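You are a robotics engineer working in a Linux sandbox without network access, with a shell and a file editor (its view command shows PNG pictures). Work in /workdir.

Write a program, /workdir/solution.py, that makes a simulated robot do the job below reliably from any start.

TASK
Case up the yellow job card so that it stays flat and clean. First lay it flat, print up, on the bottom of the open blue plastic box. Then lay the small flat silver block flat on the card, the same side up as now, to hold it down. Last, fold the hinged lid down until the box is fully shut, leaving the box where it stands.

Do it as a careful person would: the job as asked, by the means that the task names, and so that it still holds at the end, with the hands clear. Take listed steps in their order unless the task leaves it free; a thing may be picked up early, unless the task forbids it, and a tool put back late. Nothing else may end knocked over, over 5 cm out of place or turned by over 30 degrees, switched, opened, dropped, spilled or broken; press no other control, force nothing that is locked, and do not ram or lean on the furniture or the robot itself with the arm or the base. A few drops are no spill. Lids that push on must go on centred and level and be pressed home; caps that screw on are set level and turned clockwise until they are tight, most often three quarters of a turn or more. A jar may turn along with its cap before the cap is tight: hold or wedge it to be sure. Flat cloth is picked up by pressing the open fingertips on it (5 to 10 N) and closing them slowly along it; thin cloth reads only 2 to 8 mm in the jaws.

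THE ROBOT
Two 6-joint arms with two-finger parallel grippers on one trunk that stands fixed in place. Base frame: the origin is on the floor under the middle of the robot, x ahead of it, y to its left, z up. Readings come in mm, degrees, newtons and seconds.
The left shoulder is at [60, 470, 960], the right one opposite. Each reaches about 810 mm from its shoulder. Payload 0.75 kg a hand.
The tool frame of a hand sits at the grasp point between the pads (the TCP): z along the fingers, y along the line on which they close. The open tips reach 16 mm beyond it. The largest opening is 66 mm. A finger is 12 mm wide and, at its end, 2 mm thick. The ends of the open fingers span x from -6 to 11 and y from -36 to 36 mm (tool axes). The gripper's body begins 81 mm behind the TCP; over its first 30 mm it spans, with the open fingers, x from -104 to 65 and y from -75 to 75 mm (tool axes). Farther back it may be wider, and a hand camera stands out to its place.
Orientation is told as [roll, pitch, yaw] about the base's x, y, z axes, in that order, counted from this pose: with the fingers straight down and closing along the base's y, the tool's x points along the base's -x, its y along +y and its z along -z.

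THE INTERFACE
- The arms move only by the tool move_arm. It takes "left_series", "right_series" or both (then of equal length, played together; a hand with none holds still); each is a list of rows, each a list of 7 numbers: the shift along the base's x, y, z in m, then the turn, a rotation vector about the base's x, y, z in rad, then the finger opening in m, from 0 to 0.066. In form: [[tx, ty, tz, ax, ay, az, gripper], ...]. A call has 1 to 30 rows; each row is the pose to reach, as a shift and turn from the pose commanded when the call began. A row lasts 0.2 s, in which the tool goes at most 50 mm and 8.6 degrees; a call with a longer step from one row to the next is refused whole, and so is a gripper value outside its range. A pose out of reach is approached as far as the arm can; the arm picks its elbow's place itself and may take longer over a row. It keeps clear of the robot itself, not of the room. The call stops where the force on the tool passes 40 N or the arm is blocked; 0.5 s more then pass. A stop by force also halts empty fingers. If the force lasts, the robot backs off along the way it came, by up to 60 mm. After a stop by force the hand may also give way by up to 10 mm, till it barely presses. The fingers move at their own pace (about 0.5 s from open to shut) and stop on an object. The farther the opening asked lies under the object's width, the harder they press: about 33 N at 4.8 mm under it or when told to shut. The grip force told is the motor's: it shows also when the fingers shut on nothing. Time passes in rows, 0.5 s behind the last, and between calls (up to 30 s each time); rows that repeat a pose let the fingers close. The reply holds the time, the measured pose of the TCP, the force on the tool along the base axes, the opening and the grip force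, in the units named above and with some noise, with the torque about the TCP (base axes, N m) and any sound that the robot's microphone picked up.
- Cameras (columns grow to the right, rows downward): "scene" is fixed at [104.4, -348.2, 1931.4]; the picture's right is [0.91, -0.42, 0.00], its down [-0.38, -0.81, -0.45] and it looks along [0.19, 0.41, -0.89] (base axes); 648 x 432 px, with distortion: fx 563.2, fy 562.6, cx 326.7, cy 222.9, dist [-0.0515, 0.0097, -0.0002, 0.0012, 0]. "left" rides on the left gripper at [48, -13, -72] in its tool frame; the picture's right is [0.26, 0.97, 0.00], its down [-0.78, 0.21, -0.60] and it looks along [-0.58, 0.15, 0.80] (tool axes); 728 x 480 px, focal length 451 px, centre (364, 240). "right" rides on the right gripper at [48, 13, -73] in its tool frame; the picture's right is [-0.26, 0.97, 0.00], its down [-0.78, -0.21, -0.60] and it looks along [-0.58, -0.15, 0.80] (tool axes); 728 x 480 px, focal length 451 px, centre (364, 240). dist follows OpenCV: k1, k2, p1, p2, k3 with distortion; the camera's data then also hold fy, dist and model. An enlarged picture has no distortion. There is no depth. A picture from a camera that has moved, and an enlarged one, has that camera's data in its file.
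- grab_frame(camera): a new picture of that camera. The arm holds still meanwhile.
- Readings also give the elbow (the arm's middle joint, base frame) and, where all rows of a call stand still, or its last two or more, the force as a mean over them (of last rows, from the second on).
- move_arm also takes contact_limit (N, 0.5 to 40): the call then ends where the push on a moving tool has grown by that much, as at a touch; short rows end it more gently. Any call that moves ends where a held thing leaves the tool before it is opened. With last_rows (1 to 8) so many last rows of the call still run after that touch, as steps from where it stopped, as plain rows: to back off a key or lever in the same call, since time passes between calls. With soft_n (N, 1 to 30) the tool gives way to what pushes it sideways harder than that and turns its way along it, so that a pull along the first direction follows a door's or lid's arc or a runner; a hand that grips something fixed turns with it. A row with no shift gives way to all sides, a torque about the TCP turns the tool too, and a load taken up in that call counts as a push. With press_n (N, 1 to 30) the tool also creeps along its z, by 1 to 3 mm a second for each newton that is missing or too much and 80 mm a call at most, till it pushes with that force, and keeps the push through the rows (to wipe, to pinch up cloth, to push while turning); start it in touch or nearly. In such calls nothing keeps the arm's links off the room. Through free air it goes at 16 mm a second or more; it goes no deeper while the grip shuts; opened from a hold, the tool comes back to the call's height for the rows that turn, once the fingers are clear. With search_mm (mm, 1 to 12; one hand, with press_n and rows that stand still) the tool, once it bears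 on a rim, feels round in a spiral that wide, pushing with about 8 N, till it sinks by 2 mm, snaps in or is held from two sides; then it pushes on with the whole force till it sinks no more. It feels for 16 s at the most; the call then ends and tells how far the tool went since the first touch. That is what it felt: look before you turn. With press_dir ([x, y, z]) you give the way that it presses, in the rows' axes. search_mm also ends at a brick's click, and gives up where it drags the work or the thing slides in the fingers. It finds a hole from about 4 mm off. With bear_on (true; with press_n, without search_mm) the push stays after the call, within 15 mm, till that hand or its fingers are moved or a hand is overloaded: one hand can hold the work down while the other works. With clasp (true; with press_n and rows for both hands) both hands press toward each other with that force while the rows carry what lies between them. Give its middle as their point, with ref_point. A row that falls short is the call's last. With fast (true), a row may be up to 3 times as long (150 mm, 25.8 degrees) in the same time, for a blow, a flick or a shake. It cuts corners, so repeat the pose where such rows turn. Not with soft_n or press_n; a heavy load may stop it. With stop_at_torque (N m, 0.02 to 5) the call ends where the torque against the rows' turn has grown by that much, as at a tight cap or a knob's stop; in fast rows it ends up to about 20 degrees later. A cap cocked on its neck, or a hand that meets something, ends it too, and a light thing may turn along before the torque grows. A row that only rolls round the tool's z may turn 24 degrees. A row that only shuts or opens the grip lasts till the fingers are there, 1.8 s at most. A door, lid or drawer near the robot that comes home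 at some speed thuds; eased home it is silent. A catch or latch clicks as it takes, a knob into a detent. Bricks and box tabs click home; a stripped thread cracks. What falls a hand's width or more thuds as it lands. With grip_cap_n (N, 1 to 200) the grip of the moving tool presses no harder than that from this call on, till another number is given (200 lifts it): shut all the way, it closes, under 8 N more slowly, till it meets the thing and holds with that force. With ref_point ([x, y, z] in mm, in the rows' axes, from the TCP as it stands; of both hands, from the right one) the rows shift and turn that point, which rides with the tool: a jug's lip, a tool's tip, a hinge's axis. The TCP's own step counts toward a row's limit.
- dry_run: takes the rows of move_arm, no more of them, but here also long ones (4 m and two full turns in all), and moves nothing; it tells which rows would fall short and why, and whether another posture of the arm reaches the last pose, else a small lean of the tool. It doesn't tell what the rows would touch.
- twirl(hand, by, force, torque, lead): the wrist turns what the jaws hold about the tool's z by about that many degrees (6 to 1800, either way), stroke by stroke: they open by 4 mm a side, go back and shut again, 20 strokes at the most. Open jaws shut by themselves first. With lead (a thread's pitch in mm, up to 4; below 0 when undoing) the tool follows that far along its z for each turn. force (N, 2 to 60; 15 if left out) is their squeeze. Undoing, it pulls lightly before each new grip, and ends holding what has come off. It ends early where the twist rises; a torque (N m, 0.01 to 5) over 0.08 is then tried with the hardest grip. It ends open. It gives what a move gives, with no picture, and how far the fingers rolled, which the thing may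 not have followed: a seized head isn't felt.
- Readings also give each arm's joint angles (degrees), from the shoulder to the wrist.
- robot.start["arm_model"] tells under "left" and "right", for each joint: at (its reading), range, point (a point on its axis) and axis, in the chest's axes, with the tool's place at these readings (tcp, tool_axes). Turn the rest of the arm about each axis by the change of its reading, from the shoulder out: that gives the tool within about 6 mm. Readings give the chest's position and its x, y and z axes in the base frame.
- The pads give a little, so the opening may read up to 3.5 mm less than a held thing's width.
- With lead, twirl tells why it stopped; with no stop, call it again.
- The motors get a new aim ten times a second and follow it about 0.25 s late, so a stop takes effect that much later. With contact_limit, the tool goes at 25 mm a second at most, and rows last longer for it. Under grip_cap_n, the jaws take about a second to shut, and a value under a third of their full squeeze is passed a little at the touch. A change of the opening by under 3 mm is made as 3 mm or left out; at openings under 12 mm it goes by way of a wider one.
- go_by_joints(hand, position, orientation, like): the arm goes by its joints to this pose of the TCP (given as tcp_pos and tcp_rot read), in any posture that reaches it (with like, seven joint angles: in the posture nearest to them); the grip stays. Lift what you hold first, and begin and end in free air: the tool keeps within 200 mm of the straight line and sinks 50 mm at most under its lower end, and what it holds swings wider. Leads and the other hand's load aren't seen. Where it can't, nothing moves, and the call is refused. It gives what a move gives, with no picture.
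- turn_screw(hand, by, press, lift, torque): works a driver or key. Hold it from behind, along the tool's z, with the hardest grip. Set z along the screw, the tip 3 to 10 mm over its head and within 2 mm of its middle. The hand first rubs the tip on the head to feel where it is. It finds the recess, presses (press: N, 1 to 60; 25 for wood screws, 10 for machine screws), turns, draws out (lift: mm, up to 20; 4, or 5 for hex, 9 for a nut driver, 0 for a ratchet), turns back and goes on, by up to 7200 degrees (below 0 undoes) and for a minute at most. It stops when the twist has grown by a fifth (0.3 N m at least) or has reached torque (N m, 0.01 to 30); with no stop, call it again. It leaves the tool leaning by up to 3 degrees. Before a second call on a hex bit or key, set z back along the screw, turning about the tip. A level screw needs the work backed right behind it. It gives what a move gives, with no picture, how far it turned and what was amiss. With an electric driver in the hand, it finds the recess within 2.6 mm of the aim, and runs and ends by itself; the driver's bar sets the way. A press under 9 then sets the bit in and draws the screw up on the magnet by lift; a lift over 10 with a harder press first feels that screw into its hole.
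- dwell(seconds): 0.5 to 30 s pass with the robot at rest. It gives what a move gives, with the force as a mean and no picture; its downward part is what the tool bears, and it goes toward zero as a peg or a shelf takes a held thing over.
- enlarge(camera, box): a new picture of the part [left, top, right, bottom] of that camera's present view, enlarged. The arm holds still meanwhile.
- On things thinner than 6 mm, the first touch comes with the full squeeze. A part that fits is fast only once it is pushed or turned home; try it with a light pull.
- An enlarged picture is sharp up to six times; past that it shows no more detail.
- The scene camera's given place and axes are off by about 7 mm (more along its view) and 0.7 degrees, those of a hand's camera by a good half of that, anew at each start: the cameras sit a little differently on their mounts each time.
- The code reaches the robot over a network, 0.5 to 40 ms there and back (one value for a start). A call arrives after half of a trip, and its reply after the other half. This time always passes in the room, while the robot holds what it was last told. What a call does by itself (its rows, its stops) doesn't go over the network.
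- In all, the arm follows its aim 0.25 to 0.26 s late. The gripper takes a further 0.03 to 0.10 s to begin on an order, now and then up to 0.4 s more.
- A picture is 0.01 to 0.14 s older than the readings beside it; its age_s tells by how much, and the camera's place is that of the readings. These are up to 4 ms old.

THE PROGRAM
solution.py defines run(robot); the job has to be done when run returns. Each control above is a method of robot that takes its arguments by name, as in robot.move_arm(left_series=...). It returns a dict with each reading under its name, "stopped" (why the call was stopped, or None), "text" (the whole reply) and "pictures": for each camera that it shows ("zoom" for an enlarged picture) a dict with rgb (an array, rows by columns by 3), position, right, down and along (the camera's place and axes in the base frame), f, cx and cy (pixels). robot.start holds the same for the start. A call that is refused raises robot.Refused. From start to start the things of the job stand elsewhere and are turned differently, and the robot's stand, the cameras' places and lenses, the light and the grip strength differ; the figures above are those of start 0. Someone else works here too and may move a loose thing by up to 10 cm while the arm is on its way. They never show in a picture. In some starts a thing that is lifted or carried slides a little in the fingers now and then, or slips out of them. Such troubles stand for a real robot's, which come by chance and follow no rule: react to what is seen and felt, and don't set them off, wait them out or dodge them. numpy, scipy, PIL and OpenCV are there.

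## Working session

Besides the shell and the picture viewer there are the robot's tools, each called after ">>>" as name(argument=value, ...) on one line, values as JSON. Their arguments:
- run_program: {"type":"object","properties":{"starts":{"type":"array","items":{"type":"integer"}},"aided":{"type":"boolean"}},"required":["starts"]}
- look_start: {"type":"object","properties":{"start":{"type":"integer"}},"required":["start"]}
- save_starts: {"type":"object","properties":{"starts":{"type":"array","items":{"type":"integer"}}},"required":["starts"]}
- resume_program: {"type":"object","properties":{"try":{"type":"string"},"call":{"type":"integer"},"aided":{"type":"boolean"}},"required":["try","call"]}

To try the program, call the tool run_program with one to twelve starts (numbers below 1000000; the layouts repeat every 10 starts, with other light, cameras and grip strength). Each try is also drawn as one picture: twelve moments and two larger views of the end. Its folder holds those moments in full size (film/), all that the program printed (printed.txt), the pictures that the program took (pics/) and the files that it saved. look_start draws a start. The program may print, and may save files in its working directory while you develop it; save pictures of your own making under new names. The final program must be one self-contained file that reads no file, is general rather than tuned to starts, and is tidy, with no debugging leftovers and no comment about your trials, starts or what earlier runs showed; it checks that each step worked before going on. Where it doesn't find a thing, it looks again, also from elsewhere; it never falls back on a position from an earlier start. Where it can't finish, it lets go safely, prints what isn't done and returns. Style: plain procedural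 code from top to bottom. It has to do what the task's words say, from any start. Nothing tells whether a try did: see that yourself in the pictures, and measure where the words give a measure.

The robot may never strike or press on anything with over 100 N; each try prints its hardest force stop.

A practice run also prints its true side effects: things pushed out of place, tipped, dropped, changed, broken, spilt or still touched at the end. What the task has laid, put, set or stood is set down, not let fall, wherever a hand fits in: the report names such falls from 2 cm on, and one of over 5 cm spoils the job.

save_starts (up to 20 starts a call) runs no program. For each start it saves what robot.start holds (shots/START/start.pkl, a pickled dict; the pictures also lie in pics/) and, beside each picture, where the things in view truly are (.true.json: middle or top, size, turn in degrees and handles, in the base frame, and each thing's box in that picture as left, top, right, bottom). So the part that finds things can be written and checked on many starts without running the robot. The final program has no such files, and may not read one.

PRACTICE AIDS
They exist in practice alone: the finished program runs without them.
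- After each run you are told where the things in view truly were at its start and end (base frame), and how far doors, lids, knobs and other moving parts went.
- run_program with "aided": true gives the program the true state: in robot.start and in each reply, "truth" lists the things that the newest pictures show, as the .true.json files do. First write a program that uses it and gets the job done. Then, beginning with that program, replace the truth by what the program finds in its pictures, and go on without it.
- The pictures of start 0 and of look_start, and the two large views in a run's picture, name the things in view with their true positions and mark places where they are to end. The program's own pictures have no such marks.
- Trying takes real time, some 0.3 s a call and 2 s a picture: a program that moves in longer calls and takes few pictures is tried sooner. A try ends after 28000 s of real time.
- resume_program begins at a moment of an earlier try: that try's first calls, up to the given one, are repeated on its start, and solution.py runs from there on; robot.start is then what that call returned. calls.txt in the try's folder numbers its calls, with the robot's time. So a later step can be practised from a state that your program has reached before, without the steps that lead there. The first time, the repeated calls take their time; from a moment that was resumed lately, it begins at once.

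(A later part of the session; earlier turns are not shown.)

```bash
cd /workdir && cp main.py solution.py && cmp main.py main_v7.py; wc -l solution.py && cat solution.py
```

```text
985 solution.py
"""Case up the job card: card into the box, block onto the card, lid shut.

Lengths are in mm and angles in degrees.  A pose is (position, axes), the axes being the columns
of a rotation matrix.  Things are found by laying their known shapes on colour outlines.
"""
import itertools

import cv2
import numpy as np
from scipy.optimize import least_squares
from scipy.spatial.transform import Rotation

DOWN = np.diag([-1.0, 1.0, -1.0])
SIDE = {"left": 1, "right": -1}
HAND_LENGTH, REACH = 200.0, 585.0
OFFSET_SPREAD = [2.0, 1.2, 1.2, 1.2, 4.0, 2.0, 2.5]
OPEN = 66.0
FINGER = np.array([[x, y, 16] for x in (-1.4, 8.1) for y in (0, 1.4)]
                  + [[x, y, -30] for x in (-16.8, 16.8) for y in (3.8, 23.1)])
TIP = np.array([3.3, 0.0, 16.0])
CAMERA, SIGHT = np.array([48.0, -13.0, -72.0]), np.array([-0.54, 0.14, 0.83])

CARD = np.array([76.0, 127.0, 2.0])
BLOCK = np.array([25.0, 35.0, 9.0])
STANCES = (BLOCK, BLOCK[[2, 0, 1]], BLOCK[[2, 1, 0]])
# The box's own frame lies under its middle, with x toward the hinge.
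TRAY_RINGS = ((60, 96, 20, 0), (63, 98.5, 24, 6), (69.2, 104.8, 24.4, 43))
LID_RINGS = ((69.2, 104.8, 24.4, 45), (65.5, 101, 24, 69), (61, 96.5, 20, 71.5))
HINGE = np.array([71.0, 0.0, 45.0])
FLOOR, RIM, LID_TOP = 4.0, 43.0, 71.5
WIDE_OPEN, LAST_ANGLE, AJAR = 105.0, 15.0, 2.5
LID_ANGLES = (WIDE_OPEN, 90.0, 75.0, AJAR)

now = {}  # the robot's latest readings
bench = {}  # its height, and the doubt in that
untouched = {}  # the block as it lay before the first grip
gripped_at = {}  # where each hand last was with its fingers shut
sounds = []  # what the microphone has picked up
opening = {hand: OPEN for hand in SIDE}  # the openings asked of the fingers
offsets = {hand: np.zeros(7) for hand in SIDE}  # the true joint angles less the read ones
mount = {hand: (np.zeros(3), 0.0) for hand in SIDE}  # each camera's offset on its hand, and the score of that


def check(condition, trouble):
    if not condition:
        raise RuntimeError(trouble)


# Geometry

def turn(x=0.0, y=0.0, z=0.0):
    return Rotation.from_euler("xyz", [x, y, z], degrees=True).as_matrix()


def spin(vector):
    return Rotation.from_rotvec(vector).as_matrix()


def between(start, end):
    return Rotation.from_matrix(end @ start.T).as_rotvec()


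def aligned(axes, direction, target):
    """The axes after the shortest turn that brings direction onto target."""
    return Rotation.align_vectors([target], [direction])[0].as_matrix() @ axes


def wrap(angle, period=180):
    return (angle + period / 2) % period - period / 2


def tilt(axes):
    return np.degrees(np.arccos(min(axes[2, 2], 1.0)))


def cuboid(size):
    return np.array([[x, y, z] for x in (-0.5, 0.5) for y in (-0.5, 0.5) for z in (0, 1)]) * size


def rounded(rings):
    """The corners of stacked rounded rectangles, each given as (half x, half y, radius, z)."""
    return np.array([[sx * (a - r + r * np.cos(t)), sy * (b - r + r * np.sin(t)), z] for a, b, r, z in rings
                     for t in np.linspace(0, np.pi / 2, 5) for sx in (1, -1) for sy in (1, -1)])


def swung(points, angle):
    return (points - HINGE) @ turn(y=angle).T + HINGE


# Moving

def forward(hand, joints):
    """The tool's pose at these joint angles, and how it changes with each of them."""
    model, place, axes, hinges = now["arm_model"][hand], np.array(now["chest position"], float), np.eye(3), []
    for point, axis, angle in zip(np.array(model["point"]), np.array(model["axis"]), np.subtract(joints, model["at"])):
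        hinges.append((place + axes @ point, axes @ axis))
        bend = spin(axis * np.radians(angle))
        place, axes = place + axes @ (point - bend @ point), axes @ bend
    place = place + axes @ model["tcp"]
    slopes = [np.r_[np.cross(axis, place - point), HAND_LENGTH * axis] for point, axis in hinges]
    return place, axes @ np.transpose(model["tool_axes"]), np.radians(slopes).T


def error(hand, joints, offset):
    """The shift and turn from the pose read at these joint angles to the true one, given the joints' offsets."""
    read, true = forward(hand, joints), forward(hand, joints + offset)
    return true[0] - read[0], true[1] @ read[1].T


def tcp(hand):
    by, twist = error(hand, now[hand + "_joint angles"], offsets[hand])
    return now[hand + "_tcp_pos"] + by, twist @ turn(*now[hand + "_tcp_rot"]) @ DOWN


def as_read(hand, poses):
    """What the arm will read as it passes through these true poses."""
    joints, readings = now[hand + "_joint angles"] + offsets[hand], []
    for p, r in poses:
        for _ in range(2):
            place, axes, slopes = forward(hand, joints)
            gap = np.r_[p - place, HAND_LENGTH * between(axes, r)]
            joints = joints + np.linalg.solve(slopes.T @ slopes + 0.1 * np.eye(7), slopes.T @ gap)
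        by, twist = error(hand, joints - offsets[hand], offsets[hand])
        readings.append((p - by, twist.T @ r))
    return readings


def shoulder(hand):
    return np.add(now["chest position"], now["arm_model"][hand]["point"][1])


def follow(robot, hand, path, step=35.0, swing=6.5, **options):
    """Go through the poses in straight lines, each kept within the arm's reach."""
    poses = [tcp(hand)]
    for end, end_axes in path:
        wrist = end - HAND_LENGTH * end_axes[:, 2] - shoulder(hand)
        check(np.linalg.norm(wrist) < REACH + 100, f"the {hand} arm does not reach that far")
        end = end - wrist * max(0.0, 1 - REACH / np.linalg.norm(wrist))
        start, axes = poses[-1]
        twist = between(axes, end_axes)
        count = int(max(np.linalg.norm(end - start) / step, np.degrees(np.linalg.norm(twist)) / swing)) + 1
        poses += [(start + (end - start) * k / count, spin(twist * k / count) @ axes) for k in range(1, count + 1)]
    for first in range(0, len(poses) - 1, 30):
        (start, axes), *ahead = as_read(hand, poses[first:first + 31])
        rows = [[*(p - start) / 1000, *between(axes, r), opening[hand] / 1000] for p, r in ahead]
        now.update(robot.move_arm(**{hand + "_series": np.array(rows).tolist()}, **options))
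        if opening[hand] == 0:
            gripped_at[hand] = tcp(hand)[0]
        sounds.extend(line for line in now["text"].splitlines() if line.startswith("heard"))
        check(not now["stopped"], now["stopped"])
        if "short by" in now["text"]:
            break
    return poses[-1]


def move(robot, hand, *path, within=6.0, step=35.0):
    """Follow the poses, then make up for what the soft joints leave of the way."""
    end, axes = follow(robot, hand, path, step)
    for _ in range(3):
        p, r = tcp(hand)
        if max(np.linalg.norm(end - p), 100 * np.linalg.norm(between(r, axes))) < within:
            break
        follow(robot, hand, [(end, axes)], step)


def shift(robot, hand, by, **options):
    p, r = tcp(hand)
    move(robot, hand, (p + by, r), **options)


def grip(robot, hand, width):
    opening[hand] = width
    follow(robot, hand, [tcp(hand)] * 4)
    return now[hand + "_grip_width"]


def holding(hand):
    return opening[hand] == 0 and now[hand + "_grip_width"] > 0.6


def press(robot, hand, force, rows=5):
    """Sink and bear down with this force; gives how far the tool sank."""
    p, r = tcp(hand)
    follow(robot, hand, [(p, r)] * rows, press_n=force, press_dir=[0, 0, -1])
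    return p[2] - tcp(hand)[0][2]


def touch_down(robot, hand, force):
    for rows in (6, 6, 15, 30, 30, 30, 30):
        if press(robot, hand, force, rows) < 1.5:
            return
    check(False, "the hand found nothing to rest on")


def park(robot, hand):
    """Rise clear of the things and wait beside them."""
    home = shoulder(hand) + [240, -60 * SIDE[hand], 190]
    shift(robot, hand, [0, 0, max(0.0, home[2] - 30 - tcp(hand)[0][2])], within=30)
    opening[hand] = OPEN
    move(robot, hand, (home, DOWN), within=30)


def facing(hand, target, axes, distance):
    """The pose with these axes from which the hand's camera sees the target between the fingers."""
    return target - axes @ ((CAMERA + distance * SIGHT) * [1, SIDE[hand], 1]), axes


def viewpoint(hand, target, heading, slope, distance, roll=0.0):
    sight = turn(y=slope, z=heading)[:, 0]
    axes = turn(y=slope - 57, z=heading) @ DOWN
    axes = aligned(axes, axes @ (SIGHT * [1, SIDE[hand], 1]), sight)
    return facing(hand, target, spin(sight * np.radians(roll)) @ axes, distance)


# Pictures

def pixels(view, points):
    local = (points - view["at"]) @ view["axes"].T
    return local[..., :2] / np.maximum(local[..., 2:], 5.0) * view["f"] + view["centre"]


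def on_plane(view, points, height):
    rays = np.c_[(points - view["centre"]) / view["f"], np.ones(len(points))] @ view["axes"]
    return view["at"] + rays * ((height - view["at"][2]) / np.minimum(rays[:, 2], -0.05))[:, None]


def sample(image, points):
    """The image's values at these pixels (rows by columns by 2), 0 beyond its border."""
    return cv2.remap(image.astype(np.float32), points.astype(np.float32), None, cv2.INTER_LINEAR)


def grown(mask, by):
    return cv2.dilate(mask.astype(np.uint8), np.ones((2 * by + 1, 2 * by + 1), np.uint8)) > 0


def shrunk(mask, by):
    return ~grown(~mask, by)


def silhouette(view, solids):
    mask = np.zeros(view["rgb"].shape[:2], np.uint8)
    for solid in solids:
        cv2.fillConvexPoly(mask, cv2.convexHull(np.clip(pixels(view, solid), -9000, 9000).round().astype(np.int32)), 1)
    return mask > 0


def calibrate(view):
    """The camera's offset on its mount that lays the finger model on the dark fingers, and its score."""
    light = np.log(view["rgb"].max(2) + 10)
    spots, normals = [], []
    for solid in view["fingers"]:
        flat = pixels(view, solid)
        hull = cv2.convexHull(flat.astype(np.float32), returnPoints=False).ravel()
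        for a, b in zip(hull, np.roll(hull, -1)):
            (du, dv), (near, far) = flat[b] - flat[a], sorted((a, b))
            if near < 4 and np.hypot(du, dv) > 12:
                shares = np.linspace(0.1, 0.9, 10) if far < 4 else np.linspace(0.02, 0.55, 16)
                spots += [solid[near] + share * (solid[far] - solid[near]) for share in shares]
                normals += [np.array([dv, -du]) / np.hypot(du, dv)] * len(shares)
    best = np.zeros(3)
    for pitch, count, reach in ((1.25, 12, 5.0), (0.4, 5, 2.5), (0.12, 5, 1.5)):
        trials = best + pitch * np.mgrid[(slice(-count, count + 1),) * 3].reshape(3, -1).T
        flat = pixels(view, np.array(spots) - (trials @ view["tool"].T)[:, None])
        contrast = sample(light, flat + reach * np.array(normals)) - sample(light, flat - reach * np.array(normals))
        score = np.tanh(contrast / 0.5).mean(1)
        best = trials[score.argmax()]
    return best, score.max()


def make_view(picture):
    """A picture without distortion, with its camera and its colour masks."""
    rgb, f, cx, cy = (picture[key] for key in ("rgb", "f", "cx", "cy"))
    if "dist" in picture:
        lens, ideal = (np.array([[f, 0, cx], [0, fy, cy], [0, 0, 1]]) for fy in (picture["fy"], f))
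        rgb = cv2.undistort(rgb, lens, np.array(picture["dist"]), None, ideal)
    rgb = cv2.GaussianBlur(rgb.astype(np.float32), (0, 0), 1.0)
    red, green, blue = np.log(np.moveaxis(rgb, 2, 0) + 6)
    yellowish = (2 * green - red - blue > 0.42) & (green - blue > 0.45) & (rgb[..., 1] > 50)
    bright = yellowish & (rgb[..., 1] > 0.75 * cv2.dilate(rgb[..., 1] * yellowish, np.ones((31, 31))))
    brown = (red - blue > 0.2) & (red - green > 0.08) & (rgb[..., 0] > 40) & ~yellowish
    warmth = red - blue - (np.median((red - blue)[brown]) if brown.mean() > 0.02 else 0.6)
    redness = red - green - (np.median((red - green)[brown]) if brown.mean() > 0.02 else 0.25)
    gold = rgb[..., 1] - rgb[..., 2]
    middle = (cv2.dilate(gold, np.ones((7, 7))) + cv2.erode(gold, np.ones((7, 7)))) / 2
    yellow, bright = (shrunk(grown(shrunk(mask, 2) | (grown(shrunk(mask, 1), 2) & (gold > middle)), 6), 6)
                      for mask in (yellowish, bright))
    position = np.array(picture["position"], float)
    return {"rgb": rgb, "f": f, "centre": np.array([cx, cy]), "at": position, "pivot": position,
            "axes": np.array([picture[key] for key in ("right", "down", "along")], float),
            "gold": gold, "redness": redness, "warmth": warmth, "yellow": yellow, "bright": bright,
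            "free": np.ones(gold.shape, bool), "blue": (warmth < -0.8) & (blue - green > 0.15),
            "wood": (redness > -0.1) & (warmth > -0.3) & (rgb[..., 0] > 30) & ~yellowish}


def look(robot, camera):
    now.update(robot.grab_frame(camera=camera))
    view = make_view(now["pictures"][camera])
    if camera in SIDE:
        p, r = tcp(camera)
        fingers = [(FINGER + [0, now[camera + "_grip_width"] / 2, 0]) * [1, side, 1] @ r.T + p for side in (1, -1)]
        twist = error(camera, now[camera + "_joint angles"], offsets[camera])[1]
        view.update(at=p + twist @ (view["at"] - now[camera + "_tcp_pos"]), axes=view["axes"] @ twist.T,
                    pivot=p, tool=r, fingers=fingers)
        if mount[camera][1] < 0.75 and opening[camera] == OPEN:
            mount[camera] = max(mount[camera], calibrate(view), key=lambda result: result[1])
        view["at"] = view["at"] + r @ mount[camera][0]
        view["free"] = ~grown(silhouette(view, [np.vstack([f, 1.5 * f[4:] - 0.5 * f[:4]]) for f in fingers]), 7)
    return view


def seen_from(view, thing):
    """The same view in the thing's own frame."""
    return {**view, "at": (view["at"] - thing["origin"]) @ thing["axes"], "axes": view["axes"] @ thing["axes"]}


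# Finding things

def outline(mask, usable):
    mask = cv2.morphologyEx(mask.astype(np.uint8), cv2.MORPH_OPEN, np.ones((3, 3), np.uint8))
    contours = cv2.findContours(mask, cv2.RETR_EXTERNAL, cv2.CHAIN_APPROX_NONE)[0]
    points = np.vstack([c[:, 0] for c in contours if len(c) > 24] + [np.zeros((0, 2), int)])
    inner = (points > 3).all(1) & (points < np.array(mask.shape[::-1]) - 4).all(1)
    return points[inner & usable[points[:, 1], points[:, 0]]].astype(float)


def outside(view, solids, points):
    """How many pixels each point lies outside the silhouette of the convex solids."""
    result = np.full(len(points), np.inf)
    for solid in solids:
        flat = pixels(view, solid)
        hull = flat[cv2.convexHull(flat.astype(np.float32), returnPoints=False).ravel()]
        edge = np.roll(hull, -1, 0) - hull
        normal = edge[:, ::-1] * [1, -1] / (np.linalg.norm(edge, axis=1)[:, None] + 1e-9)
        result = np.minimum(result, (points @ normal.T - (hull * normal).sum(1)).max(1))
    return result


def fit(view, mask, points, solids, place, yaw, lean=(0.0, 0.0), give=(20.0, 3.0, 3.0)):
    """Lay the solids on the outline points, starting from this place and yaw.

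    The hand truly leans some degrees from its reading, so the view may turn about its pivot.
    "place" and "yaw" hold with that lean undone, "origin" and "axes" in the view as given.
    "match" tells how well the outline is met, how well the mask fills it and how much is in sight.
< truncated lines 346-661 >
...ame the held card and the right tool's true pose."""
    view, box = observe(robot, box)
    card = see_card_in(view, box, height, pitch)
    check(card and holding("right"), "the card is not seen in the fingers")
    axes = turn(z=-box["yaw"]) @ tcp("right")[1]
    axes = aligned(axes, axes[:, 1], card["axes"][:, 2])
    return box, card, (fingertip_on(seen_from(view, box), card, axes) - axes @ (TIP + [0, 1, 0]), axes)


def lay_card(robot, box, frame):
    """Set the far edge on the box's floor, then let the near edge down on the lower finger."""
    pitch, far, half = 30.0, 70.0, CARD[1] / 2
    sloped = turn(x=-pitch)
    level, axes = frame @ turn(z=-np.degrees(np.arctan2(frame[1, 0], frame[0, 0]))), frame.T @ tcp("right")[1]
    for y, z in ((-125, RIM + 32), (far - 10, RIM + 22)):
        frame = turn(z=box["yaw"])
        hold = box["place"] + frame @ ([-4, y, z] + sloped @ [-12, 7 - 2 * half, 0])
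        move(robot, "right", (hold, level @ frame @ sloped @ axes), step=25)
        _, box = observe(robot, box)

    def reading(p, r):
        """What the arm has to read for the tool to have this pose in the box's frame."""
        frame = turn(z=box["yaw"])
        return read[0] + frame @ (p - true[0]), frame @ r @ true[1].T @ frame.T @ read[1]

    height = RIM + 22
    for _ in range(6):
        box, card, true = see_held_card(robot, box, height + half * sloped[1, 2], pitch)
        read = tcp("right")
        axes = card["axes"] * [np.sign(card["axes"][1, 1]), np.sign(card["axes"][1, 1]), 1]
        edge = card["origin"] + half * axes[:, 1]
        ready = edge[2] < FLOOR + 24 and np.abs(edge[:2] - [-2, far]).max() < 5
        near = np.abs(edge[:2] - [-2, far]).max() < 15
        height = FLOOR + (3 if ready else 15 if near else RIM + 10)
        change = sloped @ axes.T
        pose = [-2, far, height] + change @ (true[0] - edge), change @ true[1]
        move(robot, "right", reading(*pose), within=2.5, step=10)
        if ready:
            break
    check(ready, "the card does not come into place over the box's floor")

    steep = turn(y=-18) @ turn(x=17) @ turn(z=-8) @ DOWN
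    across = (pose[0] - 6 * pose[1][:, 2])[0]
    grip(robot, "right", 14)
    for share, slope, depth, width in ((0.4, 23, 20, 30), (0.7, 17, 18, 50), (1, 13, 12, OPEN), (1.1, 9, 2, OPEN)):
        axes = spin(between(pose[1], steep) * share) @ pose[1]
        rest = [across, far, FLOOR] + turn(x=-slope) @ [0, -CARD[1], 0]
        finger = TIP - [0, width / 2 + 0.08 * depth, depth]
        opening["right"] = width
        move(robot, "right", reading(rest - axes @ finger, axes), within=4, step=8)
    shift(robot, "right", [0, 0, 30], step=15, within=10)
    shift(robot, "right", -80 * tcp("right")[1][:, 2], within=20)


def card_in_box(view, box):
    """The card, in the box's frame, if it lies flat on the floor."""
    card = see_card_in(view, box, FLOOR, 0)
    if card and tilt(card["axes"]) < 6 and (np.abs(card["origin"] - [0, 0, FLOOR]) < [25, 38, 9]).all():
        return card
    return None


def put_card(robot):
    view, box = oversee(robot, find_box(robot))
    if card_in_box(view, box):
        return
    caught = see_card_in(view, box, FLOOR, 0)
    check(not caught or (np.abs(caught["origin"][:2]) > TRAY_RINGS[-1][:2]).any(), "it is caught on the box's wall")
    park(robot, "left")
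    card = slide_to_edge(robot, search(robot, "card", see_card))
    _, box = oversee(robot, box)
    lay_card(robot, box, take_card(robot, card))
    park(robot, "right")
    check(card_in_box(*observe(robot, box)), "the card does not lie flat on the box's floor")


# The block

def over_block(place, heading, height):
    """The left hand, pitched so that it can reach into the box, this high over its hold on a top at this place."""
    axes = turn(y=-22, z=heading) @ DOWN
    return place + turn(z=heading) @ [min(18 - 0.85 * height, 0), 0, height - 5] - axes @ TIP, axes


def see_dropped_block(robot):
    """Look for the block where it left the fingers."""
    spot = np.r_[gripped_at["left"][:2], bench["height"]]
    for heading in (-50, -90, -10):
        move(robot, "left", over_block(spot, heading, 165), within=15)
        block = see_block(look(robot, "left"), spot, STANCES)
        if block:
            return block
    return None


def reach_block(robot, box, block):
    """Bring the open fingers down astride the block, looking at it again on the way."""
    heights = [120, 40, 0]
    for _ in range(10):
        flat, apart = block["size"] is BLOCK, np.linalg.norm(block["place"] - box["place"])
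        best = -60 if flat and apart < 180 else -25
        heading = wrap(block["yaw"] - best, 90 if flat else 180) + best
        width = block["size"][int(abs(wrap(block["yaw"] - heading)) < 45)]
        height = heights.pop(0)
        opening["left"] = OPEN if height > 100 else width + 24
        move(robot, "left", over_block(block["place"], heading, height), within=1.8 + height / 15, step=12 + height / 5)
        expected = block["place"]
        seen = see_block(look(robot, "left"), expected, STANCES if untouched else [BLOCK])
        mirrors_lid = height == 0 and apart < 70
        check(seen or mirrors_lid, "the left camera lost sight of the block")
        block = seen or block
        if np.linalg.norm(block["place"] - expected) > 5 + height / 4:
            shift(robot, "left", [0, 0, max(0, 40 - height)], within=10)
            heights = [120, 40, 0] if height > 100 else [40, 0]
        if not heights:
            return {**block, "heading": heading, "width": width}
    check(False, "the block does not lie still")


def take_block(robot, block):
    """Grip and lift the block; gives the middle of its underside in tool axes, and the tool's axes at heading 0."""
    if abs(grip(robot, "left", 0) - block["width"] + 1) > 3:
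        grip(robot, "left", OPEN)
        check(False, "the fingers missed the block")
    p, r = tcp("left")
    shift(robot, "left", [0, 0, 25], step=15, within=10)
    return (block["place"] - [0, 0, block["size"][2]] - p) @ r, turn(z=-block["heading"]) @ r


def let_go(robot):
    """Set the held block down, and lift the fingers off it."""
    touch_down(robot, "left", 3)
    grip(robot, "left", now["left_grip_width"] + 16)
    shift(robot, "left", [0, 0, 30], step=15, within=10)


def roll_block(robot, box, block):
    """Roll the block onto its next side, where it first lay; the hand leans over the box's tray for it."""
    p, r = tcp("left")
    if block["size"] is BLOCK and np.linalg.norm(block["place"] - box["place"]) > 180:
        leaning = spin(r[:, 1] * np.radians(-20)) @ r
        move(robot, "left", (p + (r - leaning) @ TIP + [0, 0, 2], leaning), within=2.5)
    take_block(robot, block)
    p, r = tcp("left")
    spot = np.r_[untouched["place"][:2], bench["height"]]
    tray = box["place"] + turn(z=box["yaw"]) @ [-50, 0, 0] - spot
    heading = np.degrees(np.arctan2(tray[1], tray[0]))
    high = spot[2] + RIM + 60
    upright, rolled = (turn(y=pitch, z=heading) @ DOWN for pitch in (0, 42))
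    move(robot, "left", (np.r_[p[:2], high], r), (np.r_[spot[:2], high], upright), within=10)
    move(robot, "left", (spot + [0, 0, 32] - rolled @ TIP, rolled), within=4, step=15)
    let_go(robot)
    move(robot, "left", (np.r_[spot[:2], high], upright), within=20)


def lay_block(robot, box, card, base, axes):
    """Set the block on the card's middle; base is the middle of its underside in tool axes."""
    reach = box["place"] - shoulder("left")
    axes = turn(z=np.clip(np.degrees(np.arctan2(reach[1], reach[0])), -55, -35) + box["yaw"]) @ axes
    back = -axes[:, 2] * [1, 1, 0] / np.linalg.norm(axes[:2, 2])
    frame = turn(z=box["yaw"])
    card = {"place": box["place"] + frame @ card["origin"], "yaw": box["yaw"] + card["yaw"]}
    high = box["place"][2] + RIM + 22
    p, r = tcp("left")
    move(robot, "left", (np.r_[p[:2], high + 15], r), within=10)
    for _ in range(3):
        expected = card["place"]
        move(robot, "left", (np.r_[(expected + 45 * back)[:2], high] - axes @ base, axes), step=25)
        card = see_card(look(robot, "left"), card)
        check(card and holding("left"), "the card is not seen under the held block")
        if np.linalg.norm((card["place"] - expected)[:2]) < 20:
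            break
    spot = card["place"] - axes @ base
    move(robot, "left", (np.r_[spot[:2], tcp("left")[0][2]], axes), (spot + [0, 0, 14], axes), within=3, step=15)
    let_go(robot)
    shift(robot, "left", -90 * axes[:, 2], within=20)
    opening["left"] = OPEN


def block_on_card(view, box):
    """Whether something of the block's size lies wholly on the card."""
    card = card_in_box(view, box)
    check(card, "the card does not lie flat on the box's floor")
    on_card = seen_from(seen_from(view, box), card)
    cover = silhouette(on_card, [cuboid(CARD - [3, 3, 0])]) & ~view["yellow"] & view["free"]
    cover = grown(shrunk(cover, 6), 6)
    return bool(patches(on_card, cover, BLOCK[2], 650, 1800))


def put_block(robot):
    view, box = oversee(robot, find_box(robot))
    card, covered = card_in_box(view, box), block_on_card(view, box)
    block = see_dropped_block(robot) if "left" in gripped_at else None
    off_middle = np.abs((block["place"] - box["place"]) @ turn(z=box["yaw"]))[:2] if block else np.inf
    roomy, inside = (np.less(off_middle, limits).all() for limits in ([28, 60], TRAY_RINGS[-1][:2]))
    if covered:
        gripped_at.clear()
        if not roomy:
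            return
    check(roomy or not inside, "it lies too near the box's wall for the fingers")
    if not block:
        park(robot, "left")
        block = search(robot, "block", see_block)
    block = reach_block(robot, box, block)
    if not untouched:
        untouched.update(block)
    if block["size"] is not BLOCK or block["print"] < 0.3 * untouched["print"]:
        roll_block(robot, box, block)
        check(False, "it had to be rolled toward its first side")
    lay_block(robot, box, card, *take_block(robot, block))
    check(block_on_card(*oversee(robot, box)), "the block does not lie on the card")


# The lid

def astride(box, angle, depth):
    """The open right hand astride the lid's right side, the lower finger this deep under its wall."""
    pitch, play = np.interp(angle, [LAST_ANGLE, WIDE_OPEN], [40, -15]), np.interp(angle, [55, WIDE_OPEN], [0, 15])
    frame = turn(z=box["yaw"])
    axes = frame @ turn(y=angle) @ turn(x=90 - pitch, z=-20) @ DOWN
    wall = swung(HINGE + [-100, -LID_RINGS[0][1], -play], angle)
    return box["place"] + frame @ wall - axes @ (TIP - [0, OPEN / 2, depth]), box["level"] @ axes


def sight_box(robot, box, angle):
    """The box as the right hand finds it in its posture for this angle of the lid."""
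    for _ in range(3):
        expected = box["place"]
        target = expected + turn(z=box["yaw"]) @ [10 + angle / 3, 0, 35 + angle / 4]
        move(robot, "right", facing("right", target, astride(box, angle, 0)[1], 290 + angle / 3), within=10)
        box = see_box(look(robot, "right"), box, LID_ANGLES)
        check(box, "the right camera lost sight of the box")
        if np.linalg.norm(box["place"] - expected) < 35:
            break
    return box


def lower_lid(robot, low):
    """Tip the lid over with one finger, ease it down on the other and draw that out.

    The readings are off by other amounts in each posture, so the way leads from the box as seen
    in the first posture (high) to the box as seen in the last (low).
    """
    def pose(angle):
        share = (high["angle"] - angle) / (high["angle"] - LAST_ANGLE)
        box = {key: high[key] + share * (low[key] - high[key]) for key in ("place", "yaw")}
        box["level"] = spin(share * between(high["level"], low["level"])) @ high["level"]
        return astride(box, angle, np.interp(angle, [55, WIDE_OPEN], [16, 42]))

    high = sight_box(robot, low, low["angle"])
    move(robot, "right", astride(high, high["angle"], -40), within=4)
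    high = see_box(look(robot, "right"), high, [high["angle"]]) or high
    move(robot, "right", astride(high, high["angle"], -15), within=3)
    move(robot, "right", pose(high["angle"]), within=3, step=15)
    for angles in np.array_split(np.linspace(high["angle"], LAST_ANGLE, 19)[1:], 5):
        move(robot, "right", *map(pose, angles), within=3)
    p, r = tcp("right")
    follow(robot, "right", [(p + turn(z=low["yaw"]) @ [0, -43, 4], r)], 48)
    shift(robot, "right", [0, -20, 70], within=15)


def press_lid(robot, box):
    """Press over the catch, harder and harder, until it clicks."""
    axes = box["level"] @ turn(y=-33, z=box["yaw"] + 65) @ DOWN
    spot = box["place"] + turn(z=box["yaw"]) @ [-42, 0, LID_TOP + 6] - axes @ TIP
    move(robot, "right", (spot + [0, 0, 50], axes))
    grip(robot, "right", 0)
    move(robot, "right", (spot + [0, 0, 10], axes), within=3, step=15)
    touch_down(robot, "right", 4)
    for force in (8, 12, 16, 20, 25, 30):
        last = clicked()
        press(robot, "right", force)
        if last:
            break
    shift(robot, "right", [0, 0, 70], within=20)
    opening["right"] = OPEN


def clicked():
    return any("click" in sound for sound in sounds)


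def shut_lid(robot):
    park(robot, "left")
    box = sight_box(robot, find_box(robot), LAST_ANGLE)
    if box["angle"] > AJAR:
        sounds.clear()
        lower_lid(robot, box)
        box = sight_box(robot, box, LAST_ANGLE)
        check(box["angle"] == AJAR, "the lid did not come down")
    press_lid(robot, box)
    check(clicked(), "the catch did not click")
    check(sight_box(robot, box, LAST_ANGLE)["angle"] == AJAR, "the lid stands open")
    park(robot, "right")


def withdraw(robot):
    """Set down what a hand still holds, and take both hands away."""
    for hand in SIDE:
        try:
            if holding(hand):
                touch_down(robot, hand, 5)
                grip(robot, hand, now[hand + "_grip_width"] + 20)
                shift(robot, hand, -40 * tcp(hand)[1][:, 2], within=15)
            park(robot, hand)
        except (RuntimeError, robot.Refused) as trouble:
            print(f"The {hand} hand could not withdraw: {trouble}")


def run(robot):
    now.update(robot.start)
    bench.update(height=shoulder("left")[2] - 50, doubt=200.0)
    steps = [("find the box", survey), ("lay the card in the box", put_card),
             ("lay the block on the card", put_block), ("shut the lid", shut_lid)]
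    withdraw(robot)
    for done, (name, step) in enumerate(steps):
        for _ in range(9):
            try:
                step(robot)
                break
            except (RuntimeError, robot.Refused) as trouble:
                print(f"Trying to {name}: {trouble}")
                withdraw(robot)
        else:
            print("Not done:", "; ".join(name for name, _ in steps[done:]))
            return
    print("Done: the card lies under the block in the shut box.")
```

```bash
cd /workdir && cmp main.py solution.py && grep -h "TRUE.*block" runs/039_start9*/log.txt | tail -8; ls runs | tail -5
```

```text
   TRUE  card [458.0, 36.0, 905.0] -92.0 t0 | block [430.0, 64.0, 973.0] -48.0 t0 | x lid [572.0, 20.0, 1010.0] 105.0 t | h box [460.0, 20.0, 922.0] -90.0 t0
   TRUE  card [457.0, 34.0, 905.0] -92.0 t0 | block [461.0, 32.0, 911.0] -48.0 t0 | x lid [572.0, 20.0, 1010.0] 105.0 t | h box [460.0, 20.0, 922.0] -90.0 t0
   TRUE  card [457.0, 34.0, 905.0] -92.0 t0 | block [461.0, 32.0, 911.0] -48.0 t0 | x lid [572.0, 20.0, 1010.0] 105.0 t
   TRUE  card [457.0, 34.0, 905.0] -92.0 t0 | block [461.0, 32.0, 911.0] -48.0 t0 | x lid [572.0, 20.0, 1010.0] 105.0 t | h box [460.0, 20.0, 922.0] -90.0 t0
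   TRUE  card [457.0, 34.0, 905.0] -92.0 t0 | block [461.0, 32.0, 911.0] -48.0 t0 | x lid [572.0, 20.0, 1010.0] 105.0 t | h box [460.0, 20.0, 922.0] -90.0 t0
   TRUE  card [457.0, 34.0, 905.0] -92.0 t0 | block [461.0, 32.0, 911.0] -48.0 t0 | x lid [572.0, 20.0, 1010.0] 105.0 t | h box [460.0, 20.0, 922.0] -90.0 t0
   TRUE  card [457.0, 34.0, 905.0] -92.0 t0 | block [461.0, 32.0, 911.0] -48.0 t0 | x lid [458.0, 20.0, 970.0] 2.6 t | h box [460.0, 20.0, 921.0] -90.0 t0
   TRUE  card [457.0, 35.0, 905.0] -91.0 t0 | block [461.0, 33.0, 911.0] -47.0 t0 | x lid [457.0, 21.0, 967.0] -0.0 t | h box [460.0, 21.0, 921.0] -89.0 t0
038_start92
038_start94
039_start90
039_start93
039_start95
```

>>> run_program(starts=[111,112,113,114,115,116,117,118,119,120])

```text
start 111: the program ran to its end; ended at 212 s after 178 calls; force stops 0; side effects: none; picture: runs/040_start111/film.png
truly, at the start (base frame, mm): job card middle [440.0, -220.0, 901.0], turned -90.0 degrees; lunch box top [460.0, 20.0, 904.0], turned -90.0 degrees; gauge block middle [420.0, 230.0, 904.0], turned 0.0 degrees; lunch box lid middle [572.0, 20.0, 1010.0], turned to 105.0 degrees (shut 0.0, open 105.0); lunch box middle [460.0, 20.0, 921.0], turned -90.0 degrees
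truly, at the end (base frame, mm): job card middle [457.0, 37.0, 905.0], turned -91.0 degrees; lunch box top [461.0, 22.0, 904.0], turned -89.0 degrees; gauge block middle [461.0, 35.0, 911.0], turned -48.0 degrees; lunch box lid middle [458.0, 22.0, 967.0], turned to -0.0 degrees (shut 0.0, open 105.0); parts carton middle [460.0, 520.0, 935.0], turned -88.0 degrees
truly, parts that move: lunch box lid turns from 0 (shut) to 105 (open) degrees: 105 at the start, -0 to 105 on the way, -0 at the end; stamps drawer slides from 0 (shut) to 368 (open) mm: 0 at the start, 0 to 0 on the way, 0 at the end; job clock punch button slides from 0 (shut) to 5 (open) mm: -0 at the start, -0 to -0 on the way, -0 at the end; job clock mode dial turns from 0 (shut) to 70 (open) degrees: -0 at the start, -0 to -0 on the way, -0 at the end
Done: the card lies under the block in the shut box.

start 112: the program ran to its end; ended at 237 s after 197 calls; force stops 0; side effects: none; picture: runs/040_start112/film.png
truly, at the start (base frame, mm): job card middle [390.0, -270.0, 901.0], turned -90.0 degrees; lunch box top [410.0, -30.0, 904.0], turned -90.0 degrees; gauge block middle [370.0, 180.0, 904.0], turned 0.0 degrees; lunch box lid middle [522.0, -30.0, 1010.0], turned to 105.0 degrees (shut 0.0, open 105.0); parts carton middle [410.0, 470.0, 935.0], turned -88.0 degrees; lunch box middle [410.0, -30.0, 921.0], turned -90.0 degrees; parts carton middle [410.0, 730.0, 935.0], turned -90.0 degrees
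truly, at the end (base frame, mm): job card middle [411.0, -11.0, 905.0], turned -91.0 degrees; lunch box top [411.0, -29.0, 904.0], turned -90.0 degrees; gauge block middle [414.0, -13.0, 911.0], turned -54.0 degrees; lunch box lid middle [408.0, -29.0, 967.0], turned to -0.0 degrees (shut 0.0, open 105.0); parts carton middle [410.0, 470.0, 935.0], turned -88.0 degrees; rubber stamp middle [570.0, 150.0, 939.0], turned -90.0 degrees
truly, parts that move: lunch box lid turns from 0 (shut) to 105 (open) degrees: 105 at the start, -0 to 105 on the way, -0 at the end; stamps drawer slides from 0 (shut) to 368 (open) mm: 0 at the start, 0 to 0 on the way, 0 at the end; job clock punch button slides from 0 (shut) to 5 (open) mm: -0 at the start, -0 to -0 on the way, -0 at the end; job clock mode dial turns from 0 (shut) to 70 (open) degrees: -0 at the start, -0 to -0 on the way, -0 at the end
Trying to lay the block on the card: stopped in row 1 (left hand): the held thing left the tool; the commanded pose is now the measured one
Done: the card lies under the block in the shut box.

start 113: the program ran to its end; ended at 223 s after 184 calls; force stops 0; side effects: none; picture: runs/040_start113/film.png
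truly, at the start (base frame, mm): job card middle [390.0, -270.0, 901.0], turned -90.0 degrees; lunch box top [410.0, -30.0, 904.0], turned -90.0 degrees; gauge block middle [370.0, 180.0, 904.0], turned 0.0 degrees; lunch box lid middle [522.0, -30.0, 1010.0], turned to 105.0 degrees (shut 0.0, open 105.0); parts carton middle [410.0, 470.0, 935.0], turned -88.0 degrees; lunch box middle [410.0, -30.0, 921.0], turned -90.0 degrees; parts carton middle [410.0, 730.0, 935.0], turned -90.0 degrees
truly, at the end (base frame, mm): job card middle [414.0, -2.0, 905.0], turned -90.0 degrees; lunch box top [411.0, -29.0, 904.0], turned -89.0 degrees; gauge block middle [414.0, -7.0, 911.0], turned -54.0 degrees; lunch box lid middle [409.0, -29.0, 967.0], turned to -0.0 degrees (shut 0.0, open 105.0); rubber stamp middle [570.0, 150.0, 939.0], turned -90.0 degrees
truly, parts that move: lunch box lid turns from 0 (shut) to 105 (open) degrees: 105 at the start, -0 to 105 on the way, -0 at the end; stamps drawer slides from 0 (shut) to 368 (open) mm: 0 at the start, 0 to 0 on the way, 0 at the end; job clock punch button slides from 0 (shut) to 5 (open) mm: -0 at the start, -0 to -0 on the way, -0 at the end; job clock mode dial turns from 0 (shut) to 70 (open) degrees: -0 at the start, -0 to -0 on the way, -0 at the end
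Done: the card lies under the block in the shut box.

start 114: the program ran to its end; ended at 211 s after 167 calls; force stops 0; side effects: none; picture: runs/040_start114/film.png
truly, at the start (base frame, mm): job card middle [440.0, -220.0, 901.0], turned -90.0 degrees; lunch box top [460.0, 20.0, 904.0], turned -90.0 degrees; gauge block middle [420.0, 230.0, 904.0], turned 0.0 degrees; lunch box lid middle [572.0, 20.0, 1010.0], turned to 105.0 degrees (shut 0.0, open 105.0); parts carton middle [460.0, 520.0, 935.0], turned -88.0 degrees; parts carton middle [460.0, 780.0, 935.0], turned -90.0 degrees
truly, at the end (base frame, mm): job card middle [459.0, 38.0, 905.0], turned -90.0 degrees; lunch box top [461.0, 22.0, 904.0], turned -90.0 degrees; gauge block middle [462.0, 35.0, 911.0], turned -48.0 degrees; lunch box lid middle [458.0, 22.0, 967.0], turned to -0.0 degrees (shut 0.0, open 105.0)
truly, parts that move: lunch box lid turns from 0 (shut) to 105 (open) degrees: 105 at the start, -0 to 105 on the way, -0 at the end; stamps drawer slides from 0 (shut) to 368 (open) mm: 0 at the start, 0 to 0 on the way, 0 at the end; job clock mode dial turns from 0 (shut) to 70 (open) degrees: -0 at the start, -0 to -0 on the way, -0 at the end; job clock punch button slides from 0 (shut) to 5 (open) mm: -0 at the start, -0 to -0 on the way, -0 at the end
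Done: the card lies under the block in the shut box.

start 115: the program ran to its end; ended at 211 s after 171 calls; force stops 0; side effects: none; picture: runs/040_start115/film.png
truly, at the start (base frame, mm): job card middle [440.0, -220.0, 901.0], turned -90.0 degrees; lunch box top [460.0, 20.0, 904.0], turned -90.0 degrees; gauge block middle [420.0, 230.0, 904.0], turned 0.0 degrees; lunch box lid middle [572.0, 20.0, 1010.0], turned to 105.0 degrees (shut 0.0, open 105.0); lunch box middle [460.0, 20.0, 921.0], turned -90.0 degrees; rubber stamp middle [620.0, 200.0, 939.0], turned -90.0 degrees
truly, at the end (base frame, mm): job card middle [464.0, 40.0, 905.0], turned -92.0 degrees; lunch box top [461.0, 21.0, 904.0], turned -90.0 degrees; gauge block middle [467.0, 35.0, 911.0], turned -48.0 degrees; lunch box lid middle [459.0, 21.0, 967.0], turned to -0.0 degrees (shut 0.0, open 105.0); parts carton middle [460.0, 520.0, 935.0], turned -88.0 degrees
truly, parts that move: lunch box lid turns from 0 (shut) to 105 (open) degrees: 105 at the start, -0 to 105 on the way, -0 at the end; stamps drawer slides from 0 (shut) to 368 (open) mm: 0 at the start, 0 to 0 on the way, 0 at the end; job clock punch button slides from 0 (shut) to 5 (open) mm: -0 at the start, -0 to -0 on the way, -0 at the end; job clock mode dial turns from 0 (shut) to 70 (open) degrees: -0 at the start, -0 to -0 on the way, -0 at the end
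Done: the card lies under the block in the shut box.

start 116: the program ran to its end; ended at 207 s after 170 calls; force stops 0; side effects: none; picture: runs/040_start116/film.png
truly, at the start (base frame, mm): job card middle [440.0, -220.0, 901.0], turned -90.0 degrees; lunch box top [460.0, 20.0, 904.0], turned -90.0 degrees; gauge block middle [420.0, 230.0, 904.0], turned 0.0 degrees; lunch box lid middle [572.0, 20.0, 1010.0], turned to 105.0 degrees (shut 0.0, open 105.0); lunch box middle [460.0, 20.0, 921.0], turned -90.0 degrees
truly, at the end (base frame, mm): job card middle [462.0, 37.0, 905.0], turned -91.0 degrees; lunch box top [461.0, 21.0, 904.0], turned -89.0 degrees; gauge block middle [464.0, 36.0, 911.0], turned -47.0 degrees; lunch box lid middle [458.0, 21.0, 967.0], turned to -0.0 degrees (shut 0.0, open 105.0); parts carton middle [460.0, 520.0, 935.0], turned -88.0 degrees
truly, parts that move: lunch box lid turns from 0 (shut) to 105 (open) degrees: 105 at the start, -0 to 105 on the way, -0 at the end; stamps drawer slides from 0 (shut) to 368 (open) mm: 0 at the start, 0 to 0 on the way, 0 at the end; job clock mode dial turns from 0 (shut) to 70 (open) degrees: -0 at the start, -0 to -0 on the way, -0 at the end
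Done: the card lies under the block in the shut box.

start 117: the program ran to its end; ended at 212 s after 179 calls; force stops 0; side effects: none; picture: runs/040_start117/film.png
truly, at the start (base frame, mm): job card middle [440.0, -220.0, 901.0], turned -90.0 degrees; lunch box top [460.0, 20.0, 904.0], turned -90.0 degrees; gauge block middle [420.0, 230.0, 904.0], turned 0.0 degrees; lunch box lid middle [572.0, 20.0, 1010.0], turned to 105.0 degrees (shut 0.0, open 105.0); lunch box middle [460.0, 20.0, 921.0], turned -90.0 degrees
truly, at the end (base frame, mm): job card middle [462.0, 40.0, 905.0], turned -90.0 degrees; lunch box top [462.0, 22.0, 904.0], turned -90.0 degrees; gauge block middle [465.0, 38.0, 911.0], turned -48.0 degrees; lunch box lid middle [459.0, 22.0, 967.0], turned to -0.0 degrees (shut 0.0, open 105.0); parts carton middle [460.0, 520.0, 935.0], turned -88.0 degrees
truly, parts that move: lunch box lid turns from 0 (shut) to 105 (open) degrees: 105 at the start, -0 to 105 on the way, -0 at the end; stamps drawer slides from 0 (shut) to 368 (open) mm: 0 at the start, 0 to 0 on the way, 0 at the end; job clock punch button slides from 0 (shut) to 5 (open) mm: -0 at the start, -0 to -0 on the way, -0 at the end; job clock mode dial turns from 0 (shut) to 70 (open) degrees: -0 at the start, -0 to -0 on the way, -0 at the end
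Done: the card lies under the block in the shut box.

start 118: the program ran to its end; ended at 207 s after 172 calls; force stops 0; side effects: none; picture: runs/040_start118/film.png
truly, at the start (base frame, mm): job card middle [440.0, -220.0, 901.0], turned -90.0 degrees; lunch box top [460.0, 20.0, 904.0], turned -90.0 degrees; gauge block middle [420.0, 230.0, 904.0], turned 0.0 degrees; lunch box lid middle [572.0, 20.0, 1010.0], turned to 105.0 degrees (shut 0.0, open 105.0); lunch box middle [460.0, 20.0, 921.0], turned -90.0 degrees; rubber stamp middle [620.0, 200.0, 939.0], turned -90.0 degrees
truly, at the end (base frame, mm): job card middle [458.0, 38.0, 905.0], turned -91.0 degrees; lunch box top [461.0, 22.0, 904.0], turned -89.0 degrees; gauge block middle [459.0, 36.0, 911.0], turned -47.0 degrees; lunch box lid middle [458.0, 22.0, 967.0], turned to -0.0 degrees (shut 0.0, open 105.0); parts carton middle [460.0, 520.0, 935.0], turned -88.0 degrees
truly, parts that move: lunch box lid turns from 0 (shut) to 105 (open) degrees: 105 at the start, -0 to 105 on the way, -0 at the end; stamps drawer slides from 0 (shut) to 368 (open) mm: 0 at the start, 0 to 0 on the way, 0 at the end; job clock mode dial turns from 0 (shut) to 70 (open) degrees: -0 at the start, -0 to -0 on the way, -0 at the end
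Done: the card lies under the block in the shut box.

start 119: the program ran to its end; ended at 217 s after 182 calls; force stops 0; side effects: none; picture: runs/040_start119/film.png
truly, at the start (base frame, mm): job card middle [390.0, -220.0, 901.0], turned -90.0 degrees; lunch box top [410.0, 20.0, 904.0], turned -90.0 degrees; gauge block middle [370.0, 230.0, 904.0], turned 0.0 degrees; lunch box lid middle [522.0, 20.0, 1010.0], turned to 105.0 degrees (shut 0.0, open 105.0); parts carton middle [410.0, 520.0, 935.0], turned -88.0 degrees; parts carton middle [410.0, 780.0, 935.0], turned -90.0 degrees; rubber stamp middle [570.0, 200.0, 939.0], turned -90.0 degrees
truly, at the end (base frame, mm): job card middle [414.0, 43.0, 905.0], turned -90.0 degrees; lunch box top [411.0, 22.0, 904.0], turned -90.0 degrees; gauge block middle [415.0, 40.0, 911.0], turned -52.0 degrees; lunch box lid middle [409.0, 22.0, 967.0], turned to -0.0 degrees (shut 0.0, open 105.0); parts carton middle [410.0, 520.0, 935.0], turned -88.0 degrees; rubber stamp middle [570.0, 200.0, 939.0], turned -90.0 degrees; parts carton middle [410.0, 780.0, 935.0], turned -90.0 degrees
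truly, parts that move: lunch box lid turns from 0 (shut) to 105 (open) degrees: 105 at the start, -0 to 105 on the way, -0 at the end; stamps drawer slides from 0 (shut) to 368 (open) mm: 0 at the start, 0 to 0 on the way, 0 at the end; job clock punch button slides from 0 (shut) to 5 (open) mm: -0 at the start, -0 to -0 on the way, -0 at the end; job clock mode dial turns from 0 (shut) to 70 (open) degrees: -0 at the start, -0 to -0 on the way, -0 at the end
Done: the card lies under the block in the shut box.

start 120: the program ran to its end; ended at 224 s after 188 calls; force stops 0; side effects: none; picture: runs/040_start120/film.png
truly, at the start (base frame, mm): job card middle [390.0, -170.0, 901.0], turned -90.0 degrees; lunch box top [410.0, 70.0, 904.0], turned -90.0 degrees; gauge block middle [370.0, 280.0, 904.0], turned 0.0 degrees; lunch box lid middle [522.0, 70.0, 1010.0], turned to 105.0 degrees (shut 0.0, open 105.0); lunch box middle [410.0, 70.0, 921.0], turned -90.0 degrees; rubber stamp middle [570.0, 250.0, 939.0], turned -90.0 degrees
truly, at the end (base frame, mm): job card middle [408.0, 88.0, 905.0], turned -92.0 degrees; lunch box top [411.0, 71.0, 904.0], turned -90.0 degrees; gauge block middle [412.0, 88.0, 911.0], turned -48.0 degrees; lunch box lid middle [408.0, 71.0, 967.0], turned to -0.0 degrees (shut 0.0, open 105.0); parts carton middle [410.0, 570.0, 935.0], turned -88.0 degrees; rubber stamp middle [570.0, 250.0, 939.0], turned -90.0 degrees; lunch box middle [411.0, 71.0, 921.0], turned -90.0 degrees
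truly, parts that move: lunch box lid turns from 0 (shut) to 105 (open) degrees: 105 at the start, -0 to 105 on the way, -0 at the end; stamps drawer slides from 0 (shut) to 368 (open) mm: 0 at the start, 0 to 0 on the way, 0 at the end; job clock punch button slides from 0 (shut) to 5 (open) mm: -0 at the start, -0 to -0 on the way, -0 at the end; job clock mode dial turns from 0 (shut) to 70 (open) degrees: -0 at the start, -0 to -0 on the way, -0 at the end
Done: the card lies under the block in the shut box.
```

```bash
cd /workdir && python3 tmp/last.py 040; cat tmp/last.py; for s in runs/040_*; do echo $s; cat $s/printed.txt; done; ls runs/040_start112 runs/040_start112/pics | head -80
```

```text
import sys,glob,cv2,numpy as np
T=[]
for r in sum((sorted(glob.glob(f'/workdir/runs/{p}*')) for p in sys.argv[1:]),[]):
    f=sorted(glob.glob(r+'/pics/*_left.png'))[-1]; im=cv2.imread(f)
    b,g,rr=[im[...,i].astype(int) for i in range(3)]; m=(g>b+60)&(rr>b+60)&(g>0.8*rr)
    n,l,st,c=cv2.connectedComponentsWithStats(m.astype(np.uint8)); x,y=c[1+st[1:,4].argmax()].astype(int)
    t=cv2.getRectSubPix(im,(240,260),(float(x),float(y))); t=cv2.resize(t,None,fx=1.4,fy=1.4,interpolation=cv2.INTER_CUBIC)
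    cv2.putText(t,r.split('start')[1],(5,25),0,0.8,(255,255,255),2); T.append(t)
while len(T)%4: T.append(T[0]*0)
cv2.imwrite('/workdir/tmp/a.png',np.vstack([np.hstack(T[k:k+4]) for k in range(0,len(T),4)]))
runs/040_start111
Done: the card lies under the block in the shut box.
runs/040_start112
Trying to lay the block on the card: stopped in row 1 (left hand): the held thing left the tool; the commanded pose is now the measured one
Done: the card lies under the block in the shut box.
runs/040_start113
Done: the card lies under the block in the shut box.
runs/040_start114
Done: the card lies under the block in the shut box.
runs/040_start115
Done: the card lies under the block in the shut box.
runs/040_start116
Done: the card lies under the block in the shut box.
runs/040_start117
Done: the card lies under the block in the shut box.
runs/040_start118
Done: the card lies under the block in the shut box.
runs/040_start119
Done: the card lies under the block in the shut box.
runs/040_start120
Done: the card lies under the block in the shut box.
runs/040_start112:
calls.txt
film
film.png
pics
printed.txt
solution.py

runs/040_start112/pics:
000_left.json
000_left.png
000_right.json
000_right.png
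000_scene.json
000_scene.png
005_scene.json
005_scene.png
007_left.json
007_left.png
009_left.json
009_left.png
012_left.json
012_left.png
017_right.json
017_right.png
019_right.json
019_right.png
022_right.json
022_right.png
026_scene.json
026_scene.png
027_scene.json
027_scene.png
029_left.json
029_left.png
033_scene.json
033_scene.png
035_right.json
035_right.png
038_right.json
038_right.png
040_right.json
040_right.png
045_right.json
045_right.png
047_right.json
047_right.png
051_right.json
051_right.png
054_right.json
054_right.png
061_right.json
061_right.png
064_right.json
064_right.png
067_right.json
067_right.png
071_right.json
071_right.png
078_right.json
078_right.png
080_left.json
080_left.png
084_right.json
084_right.png
096_left.json
096_left.png
099_left.json
099_left.png
100_left.json
100_left.png
102_left.json
102_left.png
120_left.json
120_left.png
121_scene.json
121_scene.png
123_left.json
123_left.png
126_scene.json
```

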